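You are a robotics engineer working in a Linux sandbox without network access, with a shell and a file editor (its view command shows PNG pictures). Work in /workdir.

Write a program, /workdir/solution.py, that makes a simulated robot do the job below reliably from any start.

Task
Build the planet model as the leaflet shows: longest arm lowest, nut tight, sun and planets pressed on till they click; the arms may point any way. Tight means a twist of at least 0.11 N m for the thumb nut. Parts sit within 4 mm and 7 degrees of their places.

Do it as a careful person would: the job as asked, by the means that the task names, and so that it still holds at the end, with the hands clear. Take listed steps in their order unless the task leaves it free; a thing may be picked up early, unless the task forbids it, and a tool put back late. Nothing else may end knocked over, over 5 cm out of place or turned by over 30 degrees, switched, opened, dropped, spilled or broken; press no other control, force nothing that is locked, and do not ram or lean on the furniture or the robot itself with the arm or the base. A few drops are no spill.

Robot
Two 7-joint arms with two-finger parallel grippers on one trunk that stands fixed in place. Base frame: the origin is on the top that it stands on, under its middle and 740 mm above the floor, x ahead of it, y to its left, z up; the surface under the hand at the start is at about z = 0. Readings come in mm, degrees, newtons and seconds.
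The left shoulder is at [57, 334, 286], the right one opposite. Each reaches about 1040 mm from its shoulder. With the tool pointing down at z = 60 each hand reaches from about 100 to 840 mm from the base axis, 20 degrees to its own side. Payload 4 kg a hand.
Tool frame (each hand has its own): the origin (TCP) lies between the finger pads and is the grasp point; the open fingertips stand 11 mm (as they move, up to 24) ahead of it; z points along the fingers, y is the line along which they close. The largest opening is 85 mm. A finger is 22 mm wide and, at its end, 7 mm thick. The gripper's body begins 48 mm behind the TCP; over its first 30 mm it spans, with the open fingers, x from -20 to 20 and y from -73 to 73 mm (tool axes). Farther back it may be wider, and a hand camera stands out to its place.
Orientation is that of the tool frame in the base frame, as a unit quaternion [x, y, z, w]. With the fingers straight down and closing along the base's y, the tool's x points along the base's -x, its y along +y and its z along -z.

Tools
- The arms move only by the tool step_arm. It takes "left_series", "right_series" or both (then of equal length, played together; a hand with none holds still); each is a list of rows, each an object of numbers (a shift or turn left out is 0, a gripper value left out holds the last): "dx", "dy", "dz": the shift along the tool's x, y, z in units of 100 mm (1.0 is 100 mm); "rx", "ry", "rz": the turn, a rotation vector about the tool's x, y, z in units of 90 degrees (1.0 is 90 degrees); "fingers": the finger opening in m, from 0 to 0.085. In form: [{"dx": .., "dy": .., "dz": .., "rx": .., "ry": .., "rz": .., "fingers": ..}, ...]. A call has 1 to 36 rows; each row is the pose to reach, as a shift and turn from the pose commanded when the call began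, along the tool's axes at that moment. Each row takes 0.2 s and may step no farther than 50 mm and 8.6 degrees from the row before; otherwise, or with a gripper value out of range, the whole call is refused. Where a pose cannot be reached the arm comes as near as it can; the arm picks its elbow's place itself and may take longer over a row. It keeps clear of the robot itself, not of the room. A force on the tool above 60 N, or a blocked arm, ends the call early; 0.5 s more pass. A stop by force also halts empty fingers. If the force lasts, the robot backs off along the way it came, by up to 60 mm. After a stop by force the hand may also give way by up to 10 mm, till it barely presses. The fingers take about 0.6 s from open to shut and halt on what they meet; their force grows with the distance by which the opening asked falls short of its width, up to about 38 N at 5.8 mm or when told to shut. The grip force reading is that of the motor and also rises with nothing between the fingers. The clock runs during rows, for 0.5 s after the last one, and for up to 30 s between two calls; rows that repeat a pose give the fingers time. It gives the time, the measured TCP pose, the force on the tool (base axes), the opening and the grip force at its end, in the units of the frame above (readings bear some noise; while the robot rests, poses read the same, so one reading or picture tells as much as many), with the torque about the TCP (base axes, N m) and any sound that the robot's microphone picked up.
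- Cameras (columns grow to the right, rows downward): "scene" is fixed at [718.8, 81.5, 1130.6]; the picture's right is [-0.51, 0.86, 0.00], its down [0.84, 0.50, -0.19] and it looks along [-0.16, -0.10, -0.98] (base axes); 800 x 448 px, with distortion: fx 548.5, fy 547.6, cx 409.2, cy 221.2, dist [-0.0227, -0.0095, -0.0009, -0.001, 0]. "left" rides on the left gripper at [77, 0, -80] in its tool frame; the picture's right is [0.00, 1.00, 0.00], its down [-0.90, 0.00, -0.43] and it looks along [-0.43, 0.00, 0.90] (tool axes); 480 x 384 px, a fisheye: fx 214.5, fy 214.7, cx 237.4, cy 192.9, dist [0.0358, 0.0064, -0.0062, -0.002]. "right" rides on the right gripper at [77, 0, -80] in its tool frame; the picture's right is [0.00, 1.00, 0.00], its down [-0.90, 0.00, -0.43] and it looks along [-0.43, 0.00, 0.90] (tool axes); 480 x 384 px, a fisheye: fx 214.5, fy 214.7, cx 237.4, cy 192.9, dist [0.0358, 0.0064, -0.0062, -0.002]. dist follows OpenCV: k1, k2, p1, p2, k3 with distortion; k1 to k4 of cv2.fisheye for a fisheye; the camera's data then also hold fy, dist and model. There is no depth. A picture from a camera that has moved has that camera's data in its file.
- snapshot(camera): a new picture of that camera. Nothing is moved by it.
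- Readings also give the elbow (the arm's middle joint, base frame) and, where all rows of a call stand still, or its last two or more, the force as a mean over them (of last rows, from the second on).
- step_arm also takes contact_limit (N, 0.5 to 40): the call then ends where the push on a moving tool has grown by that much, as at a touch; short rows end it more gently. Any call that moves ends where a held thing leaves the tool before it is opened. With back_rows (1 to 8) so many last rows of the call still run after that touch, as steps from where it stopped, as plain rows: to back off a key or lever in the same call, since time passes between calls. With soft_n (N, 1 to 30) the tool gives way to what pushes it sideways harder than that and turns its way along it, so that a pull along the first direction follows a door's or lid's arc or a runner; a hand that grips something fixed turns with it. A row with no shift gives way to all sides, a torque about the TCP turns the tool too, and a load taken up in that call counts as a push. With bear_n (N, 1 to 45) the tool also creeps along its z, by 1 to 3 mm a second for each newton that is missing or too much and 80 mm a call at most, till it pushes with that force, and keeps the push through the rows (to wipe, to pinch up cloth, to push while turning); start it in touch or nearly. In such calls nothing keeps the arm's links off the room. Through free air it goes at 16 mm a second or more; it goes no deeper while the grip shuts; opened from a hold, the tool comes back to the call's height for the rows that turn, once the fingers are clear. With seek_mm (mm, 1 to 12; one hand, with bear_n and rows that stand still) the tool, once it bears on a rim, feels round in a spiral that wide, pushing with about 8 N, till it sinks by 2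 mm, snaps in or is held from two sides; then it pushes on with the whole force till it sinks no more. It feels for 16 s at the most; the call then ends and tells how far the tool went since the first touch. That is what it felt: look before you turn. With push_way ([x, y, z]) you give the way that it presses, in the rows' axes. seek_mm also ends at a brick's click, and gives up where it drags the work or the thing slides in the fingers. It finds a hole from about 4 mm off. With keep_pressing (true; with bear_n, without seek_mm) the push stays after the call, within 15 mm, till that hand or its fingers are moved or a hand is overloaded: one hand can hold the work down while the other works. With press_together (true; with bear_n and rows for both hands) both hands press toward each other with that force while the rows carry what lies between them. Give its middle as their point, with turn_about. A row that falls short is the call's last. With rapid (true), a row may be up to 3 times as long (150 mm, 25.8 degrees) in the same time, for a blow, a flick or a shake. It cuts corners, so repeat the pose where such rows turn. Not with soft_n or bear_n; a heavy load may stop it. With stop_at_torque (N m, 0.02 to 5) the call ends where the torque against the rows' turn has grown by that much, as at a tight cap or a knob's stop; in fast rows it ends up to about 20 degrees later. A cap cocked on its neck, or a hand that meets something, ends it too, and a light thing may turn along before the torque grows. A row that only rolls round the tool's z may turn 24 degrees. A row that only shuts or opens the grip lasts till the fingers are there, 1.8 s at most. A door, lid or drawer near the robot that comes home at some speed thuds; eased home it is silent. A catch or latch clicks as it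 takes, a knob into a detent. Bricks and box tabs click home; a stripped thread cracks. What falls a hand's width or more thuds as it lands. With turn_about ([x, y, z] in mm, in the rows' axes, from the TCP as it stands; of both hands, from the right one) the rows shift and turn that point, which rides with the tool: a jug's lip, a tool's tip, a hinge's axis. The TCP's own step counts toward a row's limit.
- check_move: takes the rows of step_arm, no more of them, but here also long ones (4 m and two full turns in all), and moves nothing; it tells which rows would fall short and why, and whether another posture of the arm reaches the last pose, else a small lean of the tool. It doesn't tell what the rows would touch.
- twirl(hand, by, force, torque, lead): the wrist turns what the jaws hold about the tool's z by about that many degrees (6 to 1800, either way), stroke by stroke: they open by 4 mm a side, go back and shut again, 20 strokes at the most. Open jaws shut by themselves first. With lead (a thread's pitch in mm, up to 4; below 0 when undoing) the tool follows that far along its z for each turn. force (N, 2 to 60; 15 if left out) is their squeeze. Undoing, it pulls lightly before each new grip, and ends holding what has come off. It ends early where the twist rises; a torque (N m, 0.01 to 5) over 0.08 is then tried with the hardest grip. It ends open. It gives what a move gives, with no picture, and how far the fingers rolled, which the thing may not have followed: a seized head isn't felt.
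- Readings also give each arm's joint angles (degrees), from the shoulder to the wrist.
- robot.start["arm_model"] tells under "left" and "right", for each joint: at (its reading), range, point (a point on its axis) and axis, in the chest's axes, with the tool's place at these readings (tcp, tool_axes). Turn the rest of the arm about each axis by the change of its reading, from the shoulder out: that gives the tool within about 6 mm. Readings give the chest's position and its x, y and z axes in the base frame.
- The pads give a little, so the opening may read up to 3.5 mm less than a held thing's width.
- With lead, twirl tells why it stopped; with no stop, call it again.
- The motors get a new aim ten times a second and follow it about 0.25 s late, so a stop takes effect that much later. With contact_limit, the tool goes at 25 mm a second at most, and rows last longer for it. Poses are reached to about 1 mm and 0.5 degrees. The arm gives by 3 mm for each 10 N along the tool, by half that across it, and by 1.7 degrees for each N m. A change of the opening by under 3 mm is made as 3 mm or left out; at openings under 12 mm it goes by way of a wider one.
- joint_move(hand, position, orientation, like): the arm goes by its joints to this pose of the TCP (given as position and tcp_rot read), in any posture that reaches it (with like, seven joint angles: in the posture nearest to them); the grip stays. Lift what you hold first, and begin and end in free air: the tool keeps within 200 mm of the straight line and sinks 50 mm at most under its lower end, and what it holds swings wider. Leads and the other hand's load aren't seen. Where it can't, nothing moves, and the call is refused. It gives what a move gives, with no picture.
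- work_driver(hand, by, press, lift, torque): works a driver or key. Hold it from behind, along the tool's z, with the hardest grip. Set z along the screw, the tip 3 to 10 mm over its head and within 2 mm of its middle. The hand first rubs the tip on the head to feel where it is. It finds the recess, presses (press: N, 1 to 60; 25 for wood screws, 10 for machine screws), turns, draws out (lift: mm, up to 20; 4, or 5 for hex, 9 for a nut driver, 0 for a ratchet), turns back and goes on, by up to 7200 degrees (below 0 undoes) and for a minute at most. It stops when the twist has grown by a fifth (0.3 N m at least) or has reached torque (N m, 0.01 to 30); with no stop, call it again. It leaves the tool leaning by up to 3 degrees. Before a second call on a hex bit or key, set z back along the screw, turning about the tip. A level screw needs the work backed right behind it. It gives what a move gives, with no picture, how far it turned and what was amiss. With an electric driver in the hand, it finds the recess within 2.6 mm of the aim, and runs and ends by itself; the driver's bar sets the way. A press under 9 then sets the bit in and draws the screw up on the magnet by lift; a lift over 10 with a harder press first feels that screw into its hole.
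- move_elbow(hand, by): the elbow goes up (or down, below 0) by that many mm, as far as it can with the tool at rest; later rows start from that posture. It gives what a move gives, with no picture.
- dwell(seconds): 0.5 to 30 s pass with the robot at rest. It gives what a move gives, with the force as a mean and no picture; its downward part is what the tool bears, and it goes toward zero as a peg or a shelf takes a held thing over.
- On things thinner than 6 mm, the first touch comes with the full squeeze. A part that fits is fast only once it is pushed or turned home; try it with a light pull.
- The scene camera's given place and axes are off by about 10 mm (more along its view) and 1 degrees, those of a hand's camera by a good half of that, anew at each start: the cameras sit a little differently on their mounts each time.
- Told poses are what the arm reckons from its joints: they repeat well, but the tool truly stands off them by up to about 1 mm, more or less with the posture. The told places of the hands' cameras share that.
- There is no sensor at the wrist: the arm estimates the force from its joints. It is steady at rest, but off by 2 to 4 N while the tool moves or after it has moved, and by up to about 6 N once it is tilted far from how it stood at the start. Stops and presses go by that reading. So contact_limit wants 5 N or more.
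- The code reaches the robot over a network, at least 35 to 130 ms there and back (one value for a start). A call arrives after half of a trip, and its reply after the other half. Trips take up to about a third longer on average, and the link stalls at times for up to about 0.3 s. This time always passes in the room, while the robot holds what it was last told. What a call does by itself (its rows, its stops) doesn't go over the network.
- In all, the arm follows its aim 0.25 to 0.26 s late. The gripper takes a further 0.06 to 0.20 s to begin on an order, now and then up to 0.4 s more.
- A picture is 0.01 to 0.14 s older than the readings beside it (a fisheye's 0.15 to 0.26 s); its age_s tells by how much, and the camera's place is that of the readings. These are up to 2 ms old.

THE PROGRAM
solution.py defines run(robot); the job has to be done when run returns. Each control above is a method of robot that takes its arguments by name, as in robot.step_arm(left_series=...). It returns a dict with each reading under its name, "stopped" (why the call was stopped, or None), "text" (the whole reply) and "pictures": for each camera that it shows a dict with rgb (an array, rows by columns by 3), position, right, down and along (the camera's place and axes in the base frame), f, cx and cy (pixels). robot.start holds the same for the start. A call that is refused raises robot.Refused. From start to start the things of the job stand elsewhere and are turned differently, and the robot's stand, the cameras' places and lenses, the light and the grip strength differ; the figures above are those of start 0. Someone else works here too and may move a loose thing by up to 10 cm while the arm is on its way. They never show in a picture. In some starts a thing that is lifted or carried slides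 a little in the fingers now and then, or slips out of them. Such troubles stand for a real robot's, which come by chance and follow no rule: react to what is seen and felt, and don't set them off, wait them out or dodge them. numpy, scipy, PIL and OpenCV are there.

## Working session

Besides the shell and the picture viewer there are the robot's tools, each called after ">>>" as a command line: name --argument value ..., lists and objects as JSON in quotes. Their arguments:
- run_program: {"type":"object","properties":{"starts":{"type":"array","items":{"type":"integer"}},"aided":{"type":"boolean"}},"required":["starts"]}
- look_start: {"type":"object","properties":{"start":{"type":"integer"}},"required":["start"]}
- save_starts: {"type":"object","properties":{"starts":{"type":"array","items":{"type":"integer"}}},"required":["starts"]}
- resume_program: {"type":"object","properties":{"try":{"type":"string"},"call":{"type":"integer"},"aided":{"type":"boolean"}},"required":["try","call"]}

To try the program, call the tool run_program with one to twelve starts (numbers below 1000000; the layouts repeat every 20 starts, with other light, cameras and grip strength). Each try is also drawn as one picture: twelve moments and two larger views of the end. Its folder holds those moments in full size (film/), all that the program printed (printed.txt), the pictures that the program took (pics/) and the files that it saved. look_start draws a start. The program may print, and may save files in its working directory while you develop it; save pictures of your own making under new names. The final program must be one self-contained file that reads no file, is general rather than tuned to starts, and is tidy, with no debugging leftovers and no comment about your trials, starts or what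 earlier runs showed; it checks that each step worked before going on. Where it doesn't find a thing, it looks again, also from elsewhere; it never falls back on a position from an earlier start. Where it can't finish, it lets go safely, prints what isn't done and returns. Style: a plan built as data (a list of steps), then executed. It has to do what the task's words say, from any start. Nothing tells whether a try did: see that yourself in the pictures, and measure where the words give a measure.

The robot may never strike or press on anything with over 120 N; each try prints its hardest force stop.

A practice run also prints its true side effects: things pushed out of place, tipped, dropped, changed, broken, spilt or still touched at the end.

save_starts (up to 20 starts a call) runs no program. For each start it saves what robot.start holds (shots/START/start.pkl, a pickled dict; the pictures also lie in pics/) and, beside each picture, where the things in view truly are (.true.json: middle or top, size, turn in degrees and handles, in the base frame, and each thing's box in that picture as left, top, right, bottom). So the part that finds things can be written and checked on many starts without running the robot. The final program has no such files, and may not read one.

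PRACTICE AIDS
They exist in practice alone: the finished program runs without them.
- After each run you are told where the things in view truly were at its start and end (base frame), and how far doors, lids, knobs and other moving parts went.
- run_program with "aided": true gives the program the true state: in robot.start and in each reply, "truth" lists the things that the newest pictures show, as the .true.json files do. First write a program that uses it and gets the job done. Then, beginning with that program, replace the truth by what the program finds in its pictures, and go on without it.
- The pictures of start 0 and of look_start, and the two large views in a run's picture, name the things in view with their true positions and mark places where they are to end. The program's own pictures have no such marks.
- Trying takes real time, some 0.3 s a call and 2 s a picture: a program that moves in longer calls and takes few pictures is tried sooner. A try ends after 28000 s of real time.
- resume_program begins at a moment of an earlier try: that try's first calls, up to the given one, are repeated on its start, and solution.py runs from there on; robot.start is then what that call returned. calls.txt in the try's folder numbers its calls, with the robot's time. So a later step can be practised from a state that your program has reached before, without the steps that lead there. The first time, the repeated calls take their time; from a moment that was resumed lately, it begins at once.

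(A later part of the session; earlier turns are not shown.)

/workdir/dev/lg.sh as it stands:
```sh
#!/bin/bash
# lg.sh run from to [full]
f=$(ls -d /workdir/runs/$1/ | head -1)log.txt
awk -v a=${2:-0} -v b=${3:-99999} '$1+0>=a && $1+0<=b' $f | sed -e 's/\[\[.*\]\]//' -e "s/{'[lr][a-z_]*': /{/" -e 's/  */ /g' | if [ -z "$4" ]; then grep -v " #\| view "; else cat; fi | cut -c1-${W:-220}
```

>>> run_program --starts '[120,121,123,125,128,129,131,134,136,138]' --aided false

```text
start 120: the program ran to its end; ended at 1839 s after 1165 calls; force stops 0; side effects: none; picture: runs/035_start120/film.png
truly, at the start (base frame, mm): planet model base middle [480.0, -20.0, 74.0], turned 90.0 degrees; planet arm middle [379.0, -285.0, 52.0], turned 90.0 degrees; planet arm middle [437.0, -251.0, 47.0], turned -90.0 degrees; planet arm middle [458.0, -477.0, 43.0], turned -88.0 degrees; planet arm middle [553.0, -219.0, 38.0], turned -90.0 degrees; planet arm middle [611.0, -342.0, 34.0], turned 90.0 degrees; planet arm middle [367.0, 196.0, 29.0], turned 126.0 degrees; planet arm middle [355.0, 361.0, 25.0], turned -177.0 degrees; planet arm middle [660.0, -85.0, 18.0], turned 75.0 degrees; brass collar middle [521.0, 394.0, 10.0], turned -6.0 degrees; model neptune ball middle [408.0, 306.0, 18.0], turned 17.0 degrees; model uranus ball middle [580.0, 107.0, 18.0], turned -58.0 degrees; model saturn ball middle [466.0, 228.0, 20.0], turned 94.0 degrees; model jupiter ball middle [640.0, 140.0, 23.0], turned -119.0 degrees; model mars ball middle [308.0, -83.0, 7.0], turned 132.0 degrees; model earth ball middle [367.0, -100.0, 17.0], turned 157.0 degrees
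truly, at the end (base frame, mm): planet model base middle [481.0, -20.0, 74.0], turned 90.0 degrees; planet arm middle [414.0, 44.0, 72.0], turned 136.0 degrees; planet arm middle [462.0, -99.0, 76.0], turned -104.0 degrees; planet arm middle [483.0, 45.0, 81.0], turned 88.0 degrees; planet arm middle [434.0, -11.0, 85.0], turned 169.0 degrees; planet arm middle [485.0, -57.0, 90.0], turned -83.0 degrees; planet arm middle [470.0, 4.0, 94.0], turned 114.0 degrees; planet arm middle [495.0, -10.0, 99.0], turned 37.0 degrees; planet arm middle [475.0, -27.0, 103.0], turned -135.0 degrees; brass collar middle [481.0, -20.0, 106.0], turned -49.0 degrees; model neptune ball middle [333.0, 122.0, 120.0], turned -71.0 degrees; model uranus ball middle [438.0, -196.0, 120.0], turned 172.0 degrees; model saturn ball middle [486.0, 129.0, 122.0], turned -45.0 degrees; model jupiter ball middle [367.0, 2.0, 125.0], turned -85.0 degrees; model mars ball middle [492.0, -112.0, 117.0], turned -117.0 degrees; model earth ball middle [451.0, 46.0, 119.0], turned 93.0 degrees
395   the right hand did not get there: stopped in row 4 (right hand): the held thing left the tool; the commanded pose is now the measured one
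398   Mars arm slipped out of the fingers
1838 end 1165 calls 184 views

start 121: the program ran to its end; ended at 2710 s after 1843 calls; force stops 0; side effects: none; picture: runs/035_start121/film.png
truly, at the start (base frame, mm): planet model base middle [447.0, -1.0, 74.0], turned -40.0 degrees; planet arm middle [208.0, -116.0, 52.0], turned 45.0 degrees; planet arm middle [273.0, -133.0, 47.0], turned -135.0 degrees; planet arm middle [270.0, -217.0, 43.0], turned 45.0 degrees; planet arm middle [378.0, -192.0, 38.0], turned -135.0 degrees; planet arm middle [171.0, -378.0, 26.0], turned -133.0 degrees; planet arm middle [510.0, 186.0, 29.0], turned 45.0 degrees; planet arm middle [462.0, 361.0, 17.0], turned 16.0 degrees; planet arm middle [510.0, -145.0, 20.0], turned 45.0 degrees; brass collar middle [703.0, 242.0, 14.0], turned 114.0 degrees; model neptune ball middle [510.0, 117.0, 18.0], turned -44.0 degrees; model uranus ball middle [635.0, -61.0, 18.0], turned 19.0 degrees; model saturn ball middle [616.0, 265.0, 20.0], turned 114.0 degrees; model jupiter ball middle [771.0, 170.0, 23.0], turned 20.0 degrees; model mars ball middle [367.0, 95.0, 15.0], turned 172.0 degrees; model earth ball middle [666.0, 335.0, 17.0], turned 54.0 degrees
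truly, at the end (base frame, mm): planet model base middle [447.0, -1.0, 74.0], turned -40.0 degrees; planet arm middle [531.0, 36.0, 72.0], turned 24.0 degrees; planet arm middle [371.0, -30.0, 76.0], turned -160.0 degrees; planet arm middle [381.0, 2.0, 81.0], turned 177.0 degrees; planet arm middle [417.0, -40.0, 85.0], turned -127.0 degrees; planet arm middle [481.0, 11.0, 90.0], turned 20.0 degrees; planet arm middle [420.0, -4.0, 94.0], turned -174.0 degrees; planet arm middle [452.0, 15.0, 99.0], turned 71.0 degrees; planet arm middle [449.0, -10.0, 103.0], turned -71.0 degrees; brass collar middle [447.0, -2.0, 106.0], turned -44.0 degrees; model neptune ball middle [634.0, 82.0, 120.0], turned -38.0 degrees; model uranus ball middle [277.0, -65.0, 120.0], turned 39.0 degrees; model saturn ball middle [297.0, 7.0, 122.0], turned -5.0 degrees; model jupiter ball middle [376.0, -94.0, 125.0], turned -59.0 degrees; model mars ball middle [533.0, 30.0, 117.0], turned 74.0 degrees; model earth ball middle [374.0, -9.0, 119.0], turned 45.0 degrees
1176   the right hand did not get there: stopped in row 6 (right hand): the held thing left the tool; the commanded pose is now the measured one
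1179   Mercury slipped out of the fingers
1674   Mercury has been moved
2710 end 1843 calls 238 views

start 123: the program ran to its end; ended at 2357 s after 1504 calls; force stops 0; side effects: none; picture: runs/035_start123/film.png
truly, at the start (base frame, mm): planet model base middle [469.0, -29.0, 74.0], turned -173.0 degrees; planet arm middle [379.0, -285.0, 52.0], turned 90.0 degrees; planet arm middle [437.0, -251.0, 47.0], turned -90.0 degrees; planet arm middle [480.0, -503.0, 38.0], turned -70.0 degrees; planet arm middle [553.0, -219.0, 38.0], turned -90.0 degrees; planet arm middle [596.0, -392.0, 34.0], turned -70.0 degrees; planet arm middle [379.0, 142.0, 29.0], turned 90.0 degrees; planet arm middle [251.0, 264.0, 17.0], turned -127.0 degrees; planet arm middle [634.0, -203.0, 20.0], turned -153.0 degrees; brass collar middle [481.0, 96.0, 14.0], turned -86.0 degrees; model neptune ball middle [366.0, 367.0, 18.0], turned -73.0 degrees; model uranus ball middle [631.0, 2.0, 18.0], turned 93.0 degrees; model saturn ball middle [444.0, 180.0, 20.0], turned -138.0 degrees; model jupiter ball middle [616.0, -80.0, 23.0], turned -115.0 degrees; model mars ball middle [355.0, 268.0, 15.0], turned -55.0 degrees; model earth ball middle [414.0, 361.0, 17.0], turned -69.0 degrees
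truly, at the end (base frame, mm): planet model base middle [466.0, -27.0, 74.0], turned -171.0 degrees; planet arm middle [415.0, -105.0, 72.0], turned -123.0 degrees; planet arm middle [458.0, -108.0, 76.0], turned -96.0 degrees; planet arm middle [409.0, 4.0, 81.0], turned 152.0 degrees; planet arm middle [436.0, -65.0, 85.0], turned -129.0 degrees; planet arm middle [478.0, -62.0, 90.0], turned -72.0 degrees; planet arm middle [440.0, -27.0, 94.0], turned -179.0 degrees; planet arm middle [483.0, -22.0, 99.0], turned 18.0 degrees; planet arm middle [464.0, -35.0, 103.0], turned -111.0 degrees; model neptune ball middle [353.0, -199.0, 120.0], turned -122.0 degrees; model uranus ball middle [448.0, -207.0, 120.0], turned 145.0 degrees; model saturn ball middle [334.0, 44.0, 122.0], turned 173.0 degrees; model jupiter ball middle [394.0, -118.0, 125.0], turned -46.0 degrees; model mars ball middle [495.0, -115.0, 117.0], turned 45.0 degrees; model earth ball middle [394.0, -28.0, 119.0], turned -99.0 degrees; model venus ball middle [518.0, -11.0, 118.0], turned -116.0 degrees
1394   Mercury could not be turned the right way up
2357 end 1504 calls 210 views

start 125: the program ran to its end; ended at 2416 s after 1608 calls; force stops 0; side effects: none; picture: runs/035_start125/film.png
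truly, at the start (base frame, mm): planet model base middle [467.0, 71.0, 74.0], turned 45.0 degrees; planet arm middle [208.0, -45.0, 52.0], turned 45.0 degrees; planet arm middle [273.0, -62.0, 47.0], turned -135.0 degrees; planet arm middle [270.0, -147.0, 43.0], turned 45.0 degrees; planet arm middle [378.0, -121.0, 38.0], turned -135.0 degrees; planet arm middle [188.0, -292.0, 26.0], turned 156.0 degrees; planet arm middle [483.0, 269.0, 29.0], turned -139.0 degrees; planet arm middle [648.0, 392.0, 25.0], turned -128.0 degrees; planet arm middle [500.0, -132.0, 20.0], turned -29.0 degrees; brass collar middle [764.0, 236.0, 14.0], turned -109.0 degrees; model neptune ball middle [548.0, 349.0, 18.0], turned 177.0 degrees; model uranus ball middle [628.0, 47.0, 18.0], turned 1.0 degrees; model saturn ball middle [392.0, 210.0, 13.0], turned -159.0 degrees; model jupiter ball middle [585.0, -14.0, 23.0], turned 116.0 degrees; model mars ball middle [708.0, 347.0, 15.0], turned -143.0 degrees; model earth ball middle [612.0, 232.0, 17.0], turned -2.0 degrees
truly, at the end (base frame, mm): planet model base middle [466.0, 71.0, 74.0], turned 45.0 degrees; planet arm middle [513.0, -9.0, 72.0], turned -60.0 degrees; planet arm middle [390.0, 42.0, 76.0], turned -160.0 degrees; planet arm middle [502.0, 126.0, 81.0], turned 57.0 degrees; planet arm middle [435.0, 33.0, 85.0], turned -129.0 degrees; planet arm middle [474.0, 35.0, 90.0], turned -77.0 degrees; planet arm middle [440.0, 80.0, 94.0], turned 162.0 degrees; planet arm middle [481.0, 80.0, 99.0], turned 31.0 degrees; planet arm middle [461.0, 64.0, 103.0], turned -125.0 degrees; brass collar middle [466.0, 71.0, 106.0], turned 75.0 degrees; model neptune ball middle [548.0, 349.0, 18.0], turned 177.0 degrees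; model uranus ball middle [627.0, 47.0, 18.0], turned 1.0 degrees; model saturn ball middle [560.0, 159.0, 19.0], turned -15.0 degrees; model jupiter ball middle [392.0, -19.0, 125.0], turned -113.0 degrees; model mars ball middle [486.0, -19.0, 117.0], turned 103.0 degrees; model earth ball middle [396.0, 94.0, 119.0], turned -89.0 degrees
1314   the left hand did not get there: stopped in row 1 (left hand): the held thing left the tool; the commanded pose is now the measured one
1315   Mars slipped out of the fingers
1368   Mars is not to be seen at its place
1966   Saturn did not click
2026   Saturn did not click
2091   Saturn did not click
2152   Saturn did not click
2215   Saturn did not click
2276   Saturn did not click
2348   Saturn did not click
2409   Saturn did not click
2416 NOT done: press Saturn on
2416 NOT done: press Uranus on
2416 NOT done: press Neptune on
2416 NOT done: press the sun on
2416 end 1608 calls 220 views

start 128: the program ran to its end; ended at 2991 s after 2076 calls; force stops 0; side effects: none; picture: runs/035_start128/film.png
truly, at the start (base frame, mm): planet model base middle [480.0, -20.0, 74.0], turned 90.0 degrees; planet arm middle [379.0, -285.0, 52.0], turned 90.0 degrees; planet arm middle [437.0, -251.0, 47.0], turned -90.0 degrees; planet arm middle [426.0, -475.0, 35.0], turned -165.0 degrees; planet arm middle [566.0, -205.0, 38.0], turned -10.0 degrees; planet arm middle [579.0, -289.0, 34.0], turned 177.0 degrees; planet arm middle [379.0, 142.0, 29.0], turned 90.0 degrees; planet arm middle [314.0, 277.0, 21.0], turned -139.0 degrees; planet arm middle [613.0, -49.0, 20.0], turned 92.0 degrees; brass collar middle [543.0, 200.0, 14.0], turned 37.0 degrees; model neptune ball middle [421.0, 250.0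, 18.0], turned 165.0 degrees; model uranus ball middle [532.0, 315.0, 18.0], turned 156.0 degrees; model saturn ball middle [418.0, 336.0, 20.0], turned 124.0 degrees; model jupiter ball middle [474.0, 365.0, 23.0], turned 89.0 degrees; model mars ball middle [433.0, 135.0, 15.0], turned -87.0 degrees; model earth ball middle [331.0, -49.0, 9.0], turned 24.0 degrees
truly, at the end (base frame, mm): planet model base middle [480.0, -20.0, 74.0], turned 90.0 degrees; planet arm middle [414.0, -84.0, 72.0], turned -136.0 degrees; planet arm middle [450.0, -95.0, 76.0], turned -112.0 degrees; planet arm middle [419.0, 3.0, 81.0], turned 160.0 degrees; planet arm middle [489.0, -68.0, 85.0], turned -80.0 degrees; planet arm middle [458.0, -49.0, 90.0], turned -128.0 degrees; planet arm middle [474.0, 6.0, 94.0], turned 104.0 degrees; planet arm middle [492.0, -33.0, 99.0], turned -48.0 degrees; planet arm middle [472.0, -19.0, 103.0], turned 172.0 degrees; brass collar middle [481.0, -20.0, 106.0], turned -49.0 degrees; model neptune ball middle [333.0, -162.0, 120.0], turned -166.0 degrees; model uranus ball middle [411.0, -187.0, 120.0], turned -35.0 degrees; model saturn ball middle [340.0, 33.0, 122.0], turned 125.0 degrees; model jupiter ball middle [501.0, -134.0, 125.0], turned -101.0 degrees; model mars ball middle [424.0, -93.0, 117.0], turned -30.0 degrees; model earth ball middle [463.0, 51.0, 119.0], turned -138.0 degrees
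329   the right hand did not get there: stopped in row 7 (right hand): the held thing left the tool; the commanded pose is now the measured one
332   Jupiter arm slipped out of the fingers
440   the left hand did not get there: stopped in row 2 (left hand): the held thing left the tool; the commanded pose is now the measured one
442   Earth arm slipped out of the fingers
469   the left hand did not get there: stopped in row 2 (left hand): the held thing left the tool; the commanded pose is now the measured one
471   Earth arm slipped out of the fingers
471   the left hand did not get there: stopped in row 1 (left hand): the held thing left the tool; the commanded pose is now the measured one
1538   the left hand did not get there: stopped in row 3 (left hand): the held thing left the tool; the commanded pose is now the measured one
1540   Mars slipped out of the fingers
2726   the left hand did not get there: out of reach
2727   joint_move was refused: it found no way there; nothing moved
2769   the left hand did not get there: out of reach
2770   joint_move was refused: it found no way there; nothing moved
2797   the left hand did not get there: out of reach
2991 end 2076 calls 274 views

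start 129: the program ran to its end; ended at 2621 s after 1732 calls; force stops 0; side effects: none; picture: runs/035_start129/film.png
truly, at the start (base frame, mm): planet model base middle [467.0, 0.0, 74.0], turned 45.0 degrees; planet arm middle [208.0, -116.0, 52.0], turned 45.0 degrees; planet arm middle [273.0, -133.0, 47.0], turned -135.0 degrees; planet arm middle [270.0, -217.0, 43.0], turned 45.0 degrees; planet arm middle [378.0, -192.0, 38.0], turned -135.0 degrees; planet arm middle [279.0, -308.0, 34.0], turned -141.0 degrees; planet arm middle [436.0, 167.0, 29.0], turned 46.0 degrees; planet arm middle [622.0, 277.0, 25.0], turned -50.0 degrees; planet arm middle [632.0, -80.0, 19.0], turned -135.0 degrees; brass collar middle [819.0, 190.0, 14.0], turned 53.0 degrees; model neptune ball middle [666.0, 335.0, 18.0], turned 159.0 degrees; model uranus ball middle [773.0, 296.0, 9.0], turned -59.0 degrees; model saturn ball middle [517.0, 220.0, 20.0], turned 16.0 degrees; model jupiter ball middle [537.0, -130.0, 23.0], turned -147.0 degrees; model mars ball middle [528.0, 99.0, 15.0], turned 51.0 degrees; model earth ball middle [475.0, 359.0, 9.0], turned -178.0 degrees
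truly, at the end (base frame, mm): planet model base middle [467.0, -1.0, 74.0], turned 44.0 degrees; planet arm middle [375.0, 8.0, 72.0], turned 174.0 degrees; planet arm middle [393.0, -33.0, 76.0], turned -157.0 degrees; planet arm middle [409.0, 28.0, 81.0], turned 154.0 degrees; planet arm middle [439.0, -40.0, 85.0], turned -126.0 degrees; planet arm middle [431.0, -5.0, 90.0], turned -174.0 degrees; planet arm middle [456.0, 24.0, 94.0], turned 115.0 degrees; planet arm middle [485.0, -3.0, 99.0], turned -6.0 degrees; planet arm middle [466.0, -9.0, 103.0], turned -101.0 degrees; model neptune ball middle [263.0, 19.0, 120.0], turned 69.0 degrees; model uranus ball middle [301.0, -73.0, 120.0], turned 147.0 degrees; model saturn ball middle [333.0, 65.0, 122.0], turned 129.0 degrees; model jupiter ball middle [399.0, -94.0, 125.0], turned -149.0 degrees; model mars ball middle [376.0, -11.0, 117.0], turned 8.0 degrees; model earth ball middle [437.0, 65.0, 119.0], turned 60.0 degrees; model venus ball middle [521.0, -7.0, 118.0], turned 175.0 degrees
522   the fingers shut to 55 mm instead of holding Venus arm
1434   Mercury could not be turned the right way up
2621 end 1732 calls 226 views

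start 131: the program ran to its end; ended at 2062 s after 1404 calls; force stops 0; side effects: none; picture: runs/035_start131/film.png
truly, at the start (base frame, mm): planet model base middle [480.0, -20.0, 74.0], turned 90.0 degrees; planet arm middle [379.0, -285.0, 52.0], turned 90.0 degrees; planet arm middle [437.0, -251.0, 47.0], turned -90.0 degrees; planet arm middle [464.0, -524.0, 35.0], turned -76.0 degrees; planet arm middle [553.0, -219.0, 38.0], turned -90.0 degrees; planet arm middle [563.0, -332.0, 34.0], turned -179.0 degrees; planet arm middle [379.0, 142.0, 29.0], turned 90.0 degrees; planet arm middle [301.0, 333.0, 20.0], turned -176.0 degrees; planet arm middle [642.0, -217.0, 20.0], turned -155.0 degrees; brass collar middle [661.0, 207.0, 10.0], turned -118.0 degrees; model neptune ball middle [434.0, 92.0, 18.0], turned -105.0 degrees; model uranus ball middle [582.0, 379.0, 18.0], turned 98.0 degrees; model saturn ball middle [323.0, 240.0, 12.0], turned 48.0 degrees; model jupiter ball middle [606.0, 168.0, 23.0], turned 49.0 degrees; model mars ball middle [389.0, 250.0, 15.0], turned -6.0 degrees; model earth ball middle [420.0, 310.0, 17.0], turned 149.0 degrees
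truly, at the end (base frame, mm): planet model base middle [480.0, -20.0, 74.0], turned 90.0 degrees; planet arm middle [562.0, -64.0, 72.0], turned -28.0 degrees; planet arm middle [431.0, -84.0, 76.0], turned -127.0 degrees; planet arm middle [504.0, 41.0, 81.0], turned 68.0 degrees; planet arm middle [432.0, -24.0, 85.0], turned -176.0 degrees; planet arm middle [471.0, -56.0, 90.0], turned -104.0 degrees; planet arm middle [489.0, 5.0, 94.0], turned 70.0 degrees; planet arm middle [465.0, -12.0, 99.0], turned 151.0 degrees; planet arm middle [487.0, -24.0, 103.0], turned -30.0 degrees; brass collar middle [480.0, -20.0, 106.0], turned -159.0 degrees; model neptune ball middle [661.0, -116.0, 120.0], turned -55.0 degrees; model uranus ball middle [370.0, -164.0, 120.0], turned 1.0 degrees; model saturn ball middle [535.0, 119.0, 122.0], turned -61.0 degrees; model jupiter ball middle [364.0, -28.0, 125.0], turned -11.0 degrees; model mars ball middle [458.0, -110.0, 117.0], turned -67.0 degrees; model earth ball middle [505.0, 49.0, 119.0], turned -151.0 degrees
958   Earth has been moved
1151   the right hand did not get there: stopped in row 4 (right hand): the held thing left the tool; the commanded pose is now the measured one
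1154   Earth slipped out of the fingers
2062 end 1404 calls 201 views

start 134: the program ran to its end; ended at 3109 s after 1987 calls; force stops 0; side effects: none; picture: runs/035_start134/film.png
truly, at the start (base frame, mm): planet model base middle [467.0, 0.0, 74.0], turned 45.0 degrees; planet arm middle [208.0, -116.0, 52.0], turned 45.0 degrees; planet arm middle [273.0, -133.0, 47.0], turned -135.0 degrees; planet arm middle [270.0, -217.0, 43.0], turned 45.0 degrees; planet arm middle [378.0, -192.0, 38.0], turned -135.0 degrees; planet arm middle [235.0, -369.0, 34.0], turned -140.0 degrees; planet arm middle [494.0, 208.0, 29.0], turned 30.0 degrees; planet arm middle [606.0, 282.0, 25.0], turned 45.0 degrees; planet arm middle [423.0, -283.0, 21.0], turned 139.0 degrees; brass collar middle [654.0, -32.0, 14.0], turned 57.0 degrees; model neptune ball middle [520.0, 365.0, 10.0], turned -159.0 degrees; model uranus ball middle [610.0, 52.0, 18.0], turned -123.0 degrees; model saturn ball middle [606.0, 169.0, 20.0], turned 45.0 degrees; model jupiter ball middle [566.0, 90.0, 23.0], turned -31.0 degrees; model mars ball middle [684.0, 291.0, 15.0], turned 14.0 degrees; model earth ball middle [391.0, 154.0, 9.0], turned -144.0 degrees
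truly, at the end (base frame, mm): planet model base middle [464.0, 0.0, 74.0], turned 47.0 degrees; planet arm middle [493.0, -88.0, 72.0], turned -72.0 degrees; planet arm middle [386.0, -23.0, 76.0], turned -163.0 degrees; planet arm middle [406.0, 31.0, 81.0], turned 152.0 degrees; planet arm middle [431.0, -35.0, 85.0], turned -132.0 degrees; planet arm middle [498.0, -11.0, 90.0], turned -19.0 degrees; planet arm middle [461.0, 28.0, 94.0], turned 95.0 degrees; planet arm middle [465.0, -17.0, 99.0], turned -85.0 degrees; planet arm middle [455.0, 2.0, 103.0], turned 171.0 degrees; brass collar middle [464.0, 1.0, 106.0], turned 57.0 degrees; model neptune ball middle [528.0, -194.0, 120.0], turned -132.0 degrees; model uranus ball middle [291.0, -52.0, 120.0], turned 77.0 degrees; model saturn ball middle [331.0, 70.0, 122.0], turned 16.0 degrees; model jupiter ball middle [385.0, -85.0, 125.0], turned 59.0 degrees; model mars ball middle [550.0, -30.0, 117.0], turned -157.0 degrees; model earth ball middle [457.0, 73.0, 119.0], turned 52.0 degrees
971   there is no room to take Mercury
1037   there is no room to take Mercury
1114   there is no room to take Mercury
1179   there is no room to take Mercury
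1249   there is no room to take Mercury
1313   there is no room to take Mercury
2653   Neptune has been moved
3109 end 1987 calls 278 views

start 136: the program ran to its end; ended at 2015 s after 1329 calls; force stops 0; side effects: none; picture: runs/035_start136/film.png
truly, at the start (base frame, mm): planet model base middle [467.0, 0.0, 74.0], turned 45.0 degrees; planet arm middle [208.0, -116.0, 52.0], turned 45.0 degrees; planet arm middle [273.0, -133.0, 47.0], turned -135.0 degrees; planet arm middle [270.0, -217.0, 43.0], turned 45.0 degrees; planet arm middle [378.0, -192.0, 38.0], turned -135.0 degrees; planet arm middle [209.0, -372.0, 26.0], turned 127.0 degrees; planet arm middle [500.0, 193.0, 29.0], turned -155.0 degrees; planet arm middle [621.0, 360.0, 25.0], turned 129.0 degrees; planet arm middle [495.0, -191.0, 20.0], turned -78.0 degrees; brass collar middle [535.0, -98.0, 14.0], turned 47.0 degrees; model neptune ball middle [701.0, 293.0, 18.0], turned -22.0 degrees; model uranus ball middle [650.0, -42.0, 18.0], turned -54.0 degrees; model saturn ball middle [624.0, 177.0, 20.0], turned 173.0 degrees; model jupiter ball middle [825.0, 264.0, 14.0], turned -125.0 degrees; model mars ball middle [674.0, 240.0, 15.0], turned -86.0 degrees; model earth ball middle [468.0, 367.0, 9.0], turned -122.0 degrees
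truly, at the end (base frame, mm): planet model base middle [467.0, 0.0, 74.0], turned 45.0 degrees; planet arm middle [554.0, 30.0, 72.0], turned 19.0 degrees; planet arm middle [389.0, -24.0, 76.0], turned -163.0 degrees; planet arm middle [510.0, 48.0, 81.0], turned 48.0 degrees; planet arm middle [434.0, -36.0, 85.0], turned -132.0 degrees; planet arm middle [445.0, 30.0, 90.0], turned 125.0 degrees; planet arm middle [480.0, 23.0, 94.0], turned 59.0 degrees; planet arm middle [449.0, -4.0, 99.0], turned -166.0 degrees; planet arm middle [474.0, -4.0, 103.0], turned -27.0 degrees; brass collar middle [467.0, 0.0, 106.0], turned -3.0 degrees; model neptune ball middle [660.0, 67.0, 120.0], turned -122.0 degrees; model uranus ball middle [293.0, -53.0, 120.0], turned -24.0 degrees; model saturn ball middle [567.0, 111.0, 122.0], turned 54.0 degrees; model jupiter ball middle [389.0, -86.0, 125.0], turned -5.0 degrees; model mars ball middle [413.0, 75.0, 117.0], turned -175.0 degrees; model earth ball middle [504.0, 62.0, 119.0], turned 128.0 degrees
2015 end 1329 calls 191 views

start 138: the program ran to its end; ended at 2491 s after 1725 calls; force stops 0; side effects: none; picture: runs/035_start138/film.png
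truly, at the start (base frame, mm): planet model base middle [480.0, -20.0, 74.0], turned 90.0 degrees; planet arm middle [317.0, -374.0, 46.0], turned -89.0 degrees; planet arm middle [437.0, -251.0, 47.0], turned -90.0 degrees; planet arm middle [530.0, -524.0, 35.0], turned -106.0 degrees; planet arm middle [553.0, -219.0, 38.0], turned -90.0 degrees; planet arm middle [611.0, -342.0, 34.0], turned 90.0 degrees; planet arm middle [410.0, 156.0, 29.0], turned 38.0 degrees; planet arm middle [389.0, 284.0, 25.0], turned -177.0 degrees; planet arm middle [662.0, -141.0, 18.0], turned 22.0 degrees; brass collar middle [665.0, 198.0, 10.0], turned -86.0 degrees; model neptune ball middle [368.0, 342.0, 18.0], turned -28.0 degrees; model uranus ball middle [574.0, 333.0, 18.0], turned -35.0 degrees; model saturn ball middle [209.0, 287.0, 12.0], turned 138.0 degrees; model jupiter ball middle [605.0, -64.0, 23.0], turned -53.0 degrees; model mars ball middle [295.0, 208.0, 7.0], turned -176.0 degrees; model earth ball middle [420.0, 373.0, 17.0], turned -50.0 degrees
truly, at the end (base frame, mm): planet model base middle [480.0, -20.0, 74.0], turned 90.0 degrees; planet arm middle [515.0, 65.0, 72.0], turned 68.0 degrees; planet arm middle [431.0, -85.0, 76.0], turned -128.0 degrees; planet arm middle [423.0, 12.0, 81.0], turned 151.0 degrees; planet arm middle [434.0, -34.0, 85.0], turned -164.0 degrees; planet arm middle [471.0, -56.0, 90.0], turned -104.0 degrees; planet arm middle [477.0, 6.0, 94.0], turned 97.0 degrees; planet arm middle [492.0, -33.0, 99.0], turned -49.0 degrees; planet arm middle [472.0, -20.0, 103.0], turned -180.0 degrees; brass collar middle [480.0, -20.0, 106.0], turned -96.0 degrees; model neptune ball middle [558.0, 169.0, 120.0], turned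 162.0 degrees; model uranus ball middle [370.0, -164.0, 120.0], turned 15.0 degrees; model saturn ball middle [350.0, 53.0, 122.0], turned 136.0 degrees; model jupiter ball middle [369.0, -52.0, 125.0], turned -24.0 degrees; model mars ball middle [458.0, -109.0, 117.0], turned -177.0 degrees; model earth ball middle [471.0, 52.0, 119.0], turned -69.0 degrees
212   the left hand has no free way to [500.  21. 178.]
221   the left hand has no free way to [500.  22. 177.]
584   the fingers shut to 0 mm instead of holding Mercury arm
2491 end 1725 calls 225 views
```

```bash
cd /workdir/dev; cp ../solution.py old/solution_035.py; ./lg.sh 035_start125 1700 2030 | cut -c1-200
```

```text
1703 keys {'stopped in row 10 (right hand)': 'the force on the tool changed by as much as was asked; the c'}
1712 > confirm Mars
1713 = shows_at Mars [v163] <[487.3 -19.9 117.6] tilt0@0 x@0> -> True (0.0s)
1713 = confirm Mars right -> None (0.0s)
1713 PRINT done: press Mars on
1713 STEP 15 press Jupiter on after call 1121
1713 = is_on Jupiter -> False (0.0s)
1713 > pick Jupiter
1713 > locate Jupiter
1713 = choose_grasp Jupiter -> [8.22 right <[585.1 -14.2 39.3] tilt180@0 x@-70> 30.60] (0.1s)
1728 search Jupiter scores 0.95 q 0.89 <[585.2 -14.5 24.3] tilt0@156 x@-0>
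1728 = find_socket Jupiter [v164 v165] -> None (0.0s)
1728 = locate Jupiter -> [v164 v165] <[585.2 -14.5 24.3] tilt0@0 x@0> (0.5s)
1728 = choose_grasp Jupiter -> [2.71 right <[585.2 -14.5 38.5] tilt180@0 x@-75> 30.60] (0.4s)
1738 = pick Jupiter -> None <[ 0.3 0. 14.7] tilt180@19 x@-75>30.0 (0.9s)
1738 > inspect_socket Jupiter
1753 = fit_in_hand Jupiter v167 -> 0.70 <[ 0.6 -0. 15.3] tilt180@19 x@-75> (0.0s)
1766 = find_socket Jupiter [v168] -> [-0.1 0.98 -0.15] (0.0s)
1766 = inspect_socket Jupiter -> None <[ 0.6 -0. 15.3] tilt180@19 x@-75> (0.7s)
1766 = best_goal Jupiter -> <[393.8 -19.5 125. ] tilt0@0 x@130> (0.0s)
1766 > aim_ball Jupiter
1787 = fit_in_hand Jupiter v171 -> 0.78 <[ 0.5 0. 15.3] tilt180@19 x@-75> (0.0s)
1787 = measure_post [v169 v170 v171] -> 0.03 [466.72 70.64 0. ] (0.1s)
1787 quality 0.82 <[393.4 -19.5 116.1] tilt0@-24 x@-129>
1787 = measure_pin Jupiter [v169 v170 v171] -> [393.43 -19.52 116.08] (0.1s)
1787 = aim_ball Jupiter <[393.8 -19.5 125. ] tilt0@0 x@130> -> [393.43 -19.52 116.08] (0.5s)
1810 > confirm Jupiter
1811 = shows_at Jupiter [v172] <[392.5 -20.5 125.1] tilt0@0 x@0> -> True (0.0s)
1811 = confirm Jupiter right -> None (0.0s)
1811 PRINT done: press Jupiter on
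1811 STEP 16 press Saturn on after call 1197
1811 = is_on Saturn -> False (0.0s)
1811 > pick Saturn
1811 > locate Saturn
1811 = choose_grasp Saturn -> [18.34 left <[389.9 212.2 26.9] tilt180@0 x@-45> 39.60] (0.2s)
1826 search Saturn scores 0.73 q 0.91 <[391.6 211.4 14.2] tilt4@126 x@0>
1826 = find_socket Saturn [v173 v174] -> None (0.0s)
1826 = locate Saturn -> [v173 v174] <[391.6 211.4 14.2] tilt4@126 x@0> (0.7s)
1826 = choose_grasp Saturn -> [10.32 left <[391.6 211.4 27.4] tilt180@0 x@-45> 39.60] (0.2s)
1836 = pick Saturn -> None <[ 0.2 -0. 13. ] tilt180@0 x@-45>36.8 (1.0s)
1836 > inspect_socket Saturn
1844 = fit_in_hand Saturn v176 -> 0.55 <[-1.6 -0. 17.4] tilt180@-172 x@-45> (0.0s)
1861 = find_socket Saturn [v177] -> [-0.03 -1. -0.04] (0.0s)
1861 = inspect_socket Saturn -> None <[-1.6 -0. 17.4] tilt180@-172 x@-45> (0.8s)
1861 = best_goal Saturn -> <[548.4 196.4 121.7] tilt0@0 x@-80> (0.0s)
1861 > aim_ball Saturn
1883 = fit_in_hand Saturn v180 -> 0.80 <[-1.5 -0. 17.7] tilt180@-172 x@-45> (0.0s)
1883 = measure_post [v178 v179 v180] -> 0.93 [466.12 71.35 0. ] (0.1s)
1883 quality 0.84 <[548.4 197.7 116.1] tilt0@53 x@57>
1883 = measure_pin Saturn [v178 v179 v180] -> [548.4 197.68 116.05] (0.1s)
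1883 = aim_ball Saturn <[548.4 196.4 121.7] tilt0@0 x@-80> -> [548.4 197.68 116.05] (0.5s)
1906 > confirm Saturn
1907 = shows_at Saturn [v181] <[548.9 198.4 121.8] tilt0@0 x@0> -> False (0.0s)
1914 = shows_at Saturn [v182] <[548.9 198.4 121.8] tilt0@0 x@0> -> True (0.0s)
1914 = confirm Saturn left -> None (0.1s)
1914 > press_home Saturn
1914 = choose_hold Saturn -> [right <[461.6 64.5 154.6] tilt160@57 x@-123>] (0.0s)
1927 = measure_post [v183] -> 0.89 [465.95 70.48 0. ] (0.0s)
1952 = press_home Saturn -> None (0.6s)
1952 > confirm Saturn
1966 = shows_at Saturn [v184] <[548.7 197.5 121.8] tilt0@0 x@0> -> True (0.0s)
1966 = confirm Saturn -> None (0.2s)
1966 PRINT Saturn did not click
1969 > measure_arms 
1975 = measure_post [v185 v186] -> 0.74 [465.87 71.22 0. ] (0.0s)
1975 = measure_arms -> None [-60, -159, 57, -129, -77, 162, 32, -126] (0.4s)
1975 > confirm Saturn
1978 = shows_at Saturn [v187] <[547.6 197. 121.7] tilt0@0 x@0> -> True (0.0s)
1978 = confirm Saturn -> None (0.1s)
1978 = is_on Saturn -> True (0.4s)
1978 > press_home Saturn
1978 = choose_hold Saturn -> [right <[461.4 64.3 154.6] tilt160@57 x@-123>] (0.0s)
1992 = measure_post [v188] -> 0.48 [465.96 70.75 0. ] (0.0s)
2014 = press_home Saturn -> None (0.6s)
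2014 > confirm Saturn
2026 = shows_at Saturn [v189] <[547.7 196.6 121.7] tilt0@0 x@0> -> True (0.0s)
2026 = confirm Saturn -> None (0.2s)
2026 PRINT Saturn did not click
```

```bash
cd /workdir/dev; ./lg.sh 035_start125 1285 1440 | cut -c1-200
```

```text
1286 = find_socket Mars [v128] -> [-0.05 -0.98 -0.2 ] (0.0s)
1286 = inspect_socket Mars -> None <[ 0.1 -0. 19.2] tilt180@105 x@30> (0.7s)
1286 = best_goal Mars -> <[487.9 -17.9 117.5] tilt0@0 x@70> (0.0s)
1286 > aim_ball Mars
1314 keys {'stopped in row 1 (left hand)': 'the held thing left the tool; the commanded pose is now the '}
1314 PRINT the left hand did not get there: stopped in row 1 (left hand): the held thing left the tool; the commanded pose is now the measured one
1315 PRINT Mars slipped out of the fingers
1318 > measure_arms 
1330 = measure_post [v131 v132] -> 0.58 [466.15 71.03 0. ] (0.0s)
1330 = measure_arms -> None [-60, -159, 57, -129, -78, 162, 32, -125] (0.4s)
1330 > confirm Mars
1341 = shows_at Mars [v133] <[485.3 -19. 117.5] tilt0@0 x@0> -> False (0.0s)
1341 > measure_arms 
1355 = measure_post [v134 v135] -> 0.23 [466.35 71.14 0. ] (0.0s)
1355 = measure_arms -> None [-60, -159, 57, -129, -78, 162, 32, -125] (0.5s)
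1365 = shows_at Mars [v136] <[485.5 -18.9 117.5] tilt0@0 x@0> -> False (0.0s)
1368 = shows_at Mars [v137] <[485.5 -18.9 117.5] tilt0@0 x@0> -> False (0.0s)
1368 PRINT Mars is not to be seen at its place
1368 = is_on Mars -> False (1.4s)
1368 > pick Mars
1368 > locate Mars
1368 > search_for Mars
1373 search Mars scores 0.94 q 0.90 <[423.1 -89.2 16.2] tilt0@48 x@0>
1373 = search_for Mars -> None (0.5s)
1373 = choose_grasp Mars -> [13.80 right <[423.1 -89.2 34.1] tilt180@0 x@-132> 15.60] (0.1s)
1386 search Mars scores 0.85 q 0.91 <[423. -88.9 17.1] tilt0@155 x@-0>
1386 = find_socket Mars [v140 v141] -> [0.31 0.2 0.93] (0.1s)
1386 = locate Mars -> [v140 v141] <[423. -88.9 17.1] tilt158@-147 x@-113> (1.2s)
1386 = choose_grasp Mars -> [154.67 left <[411.1 -92.1 33.6] tilt135@15 x@15> 15.60] (1.2s)
1412 = pick Mars -> None <[-3.6 0. 20.9] tilt66@173 x@104>15.6 (2.8s)
1412 > inspect_socket Mars
1436 = fit_in_hand Mars v143 -> 0.81 <[-3.5 -0. 21.1] tilt66@173 x@104> (0.0s)
```

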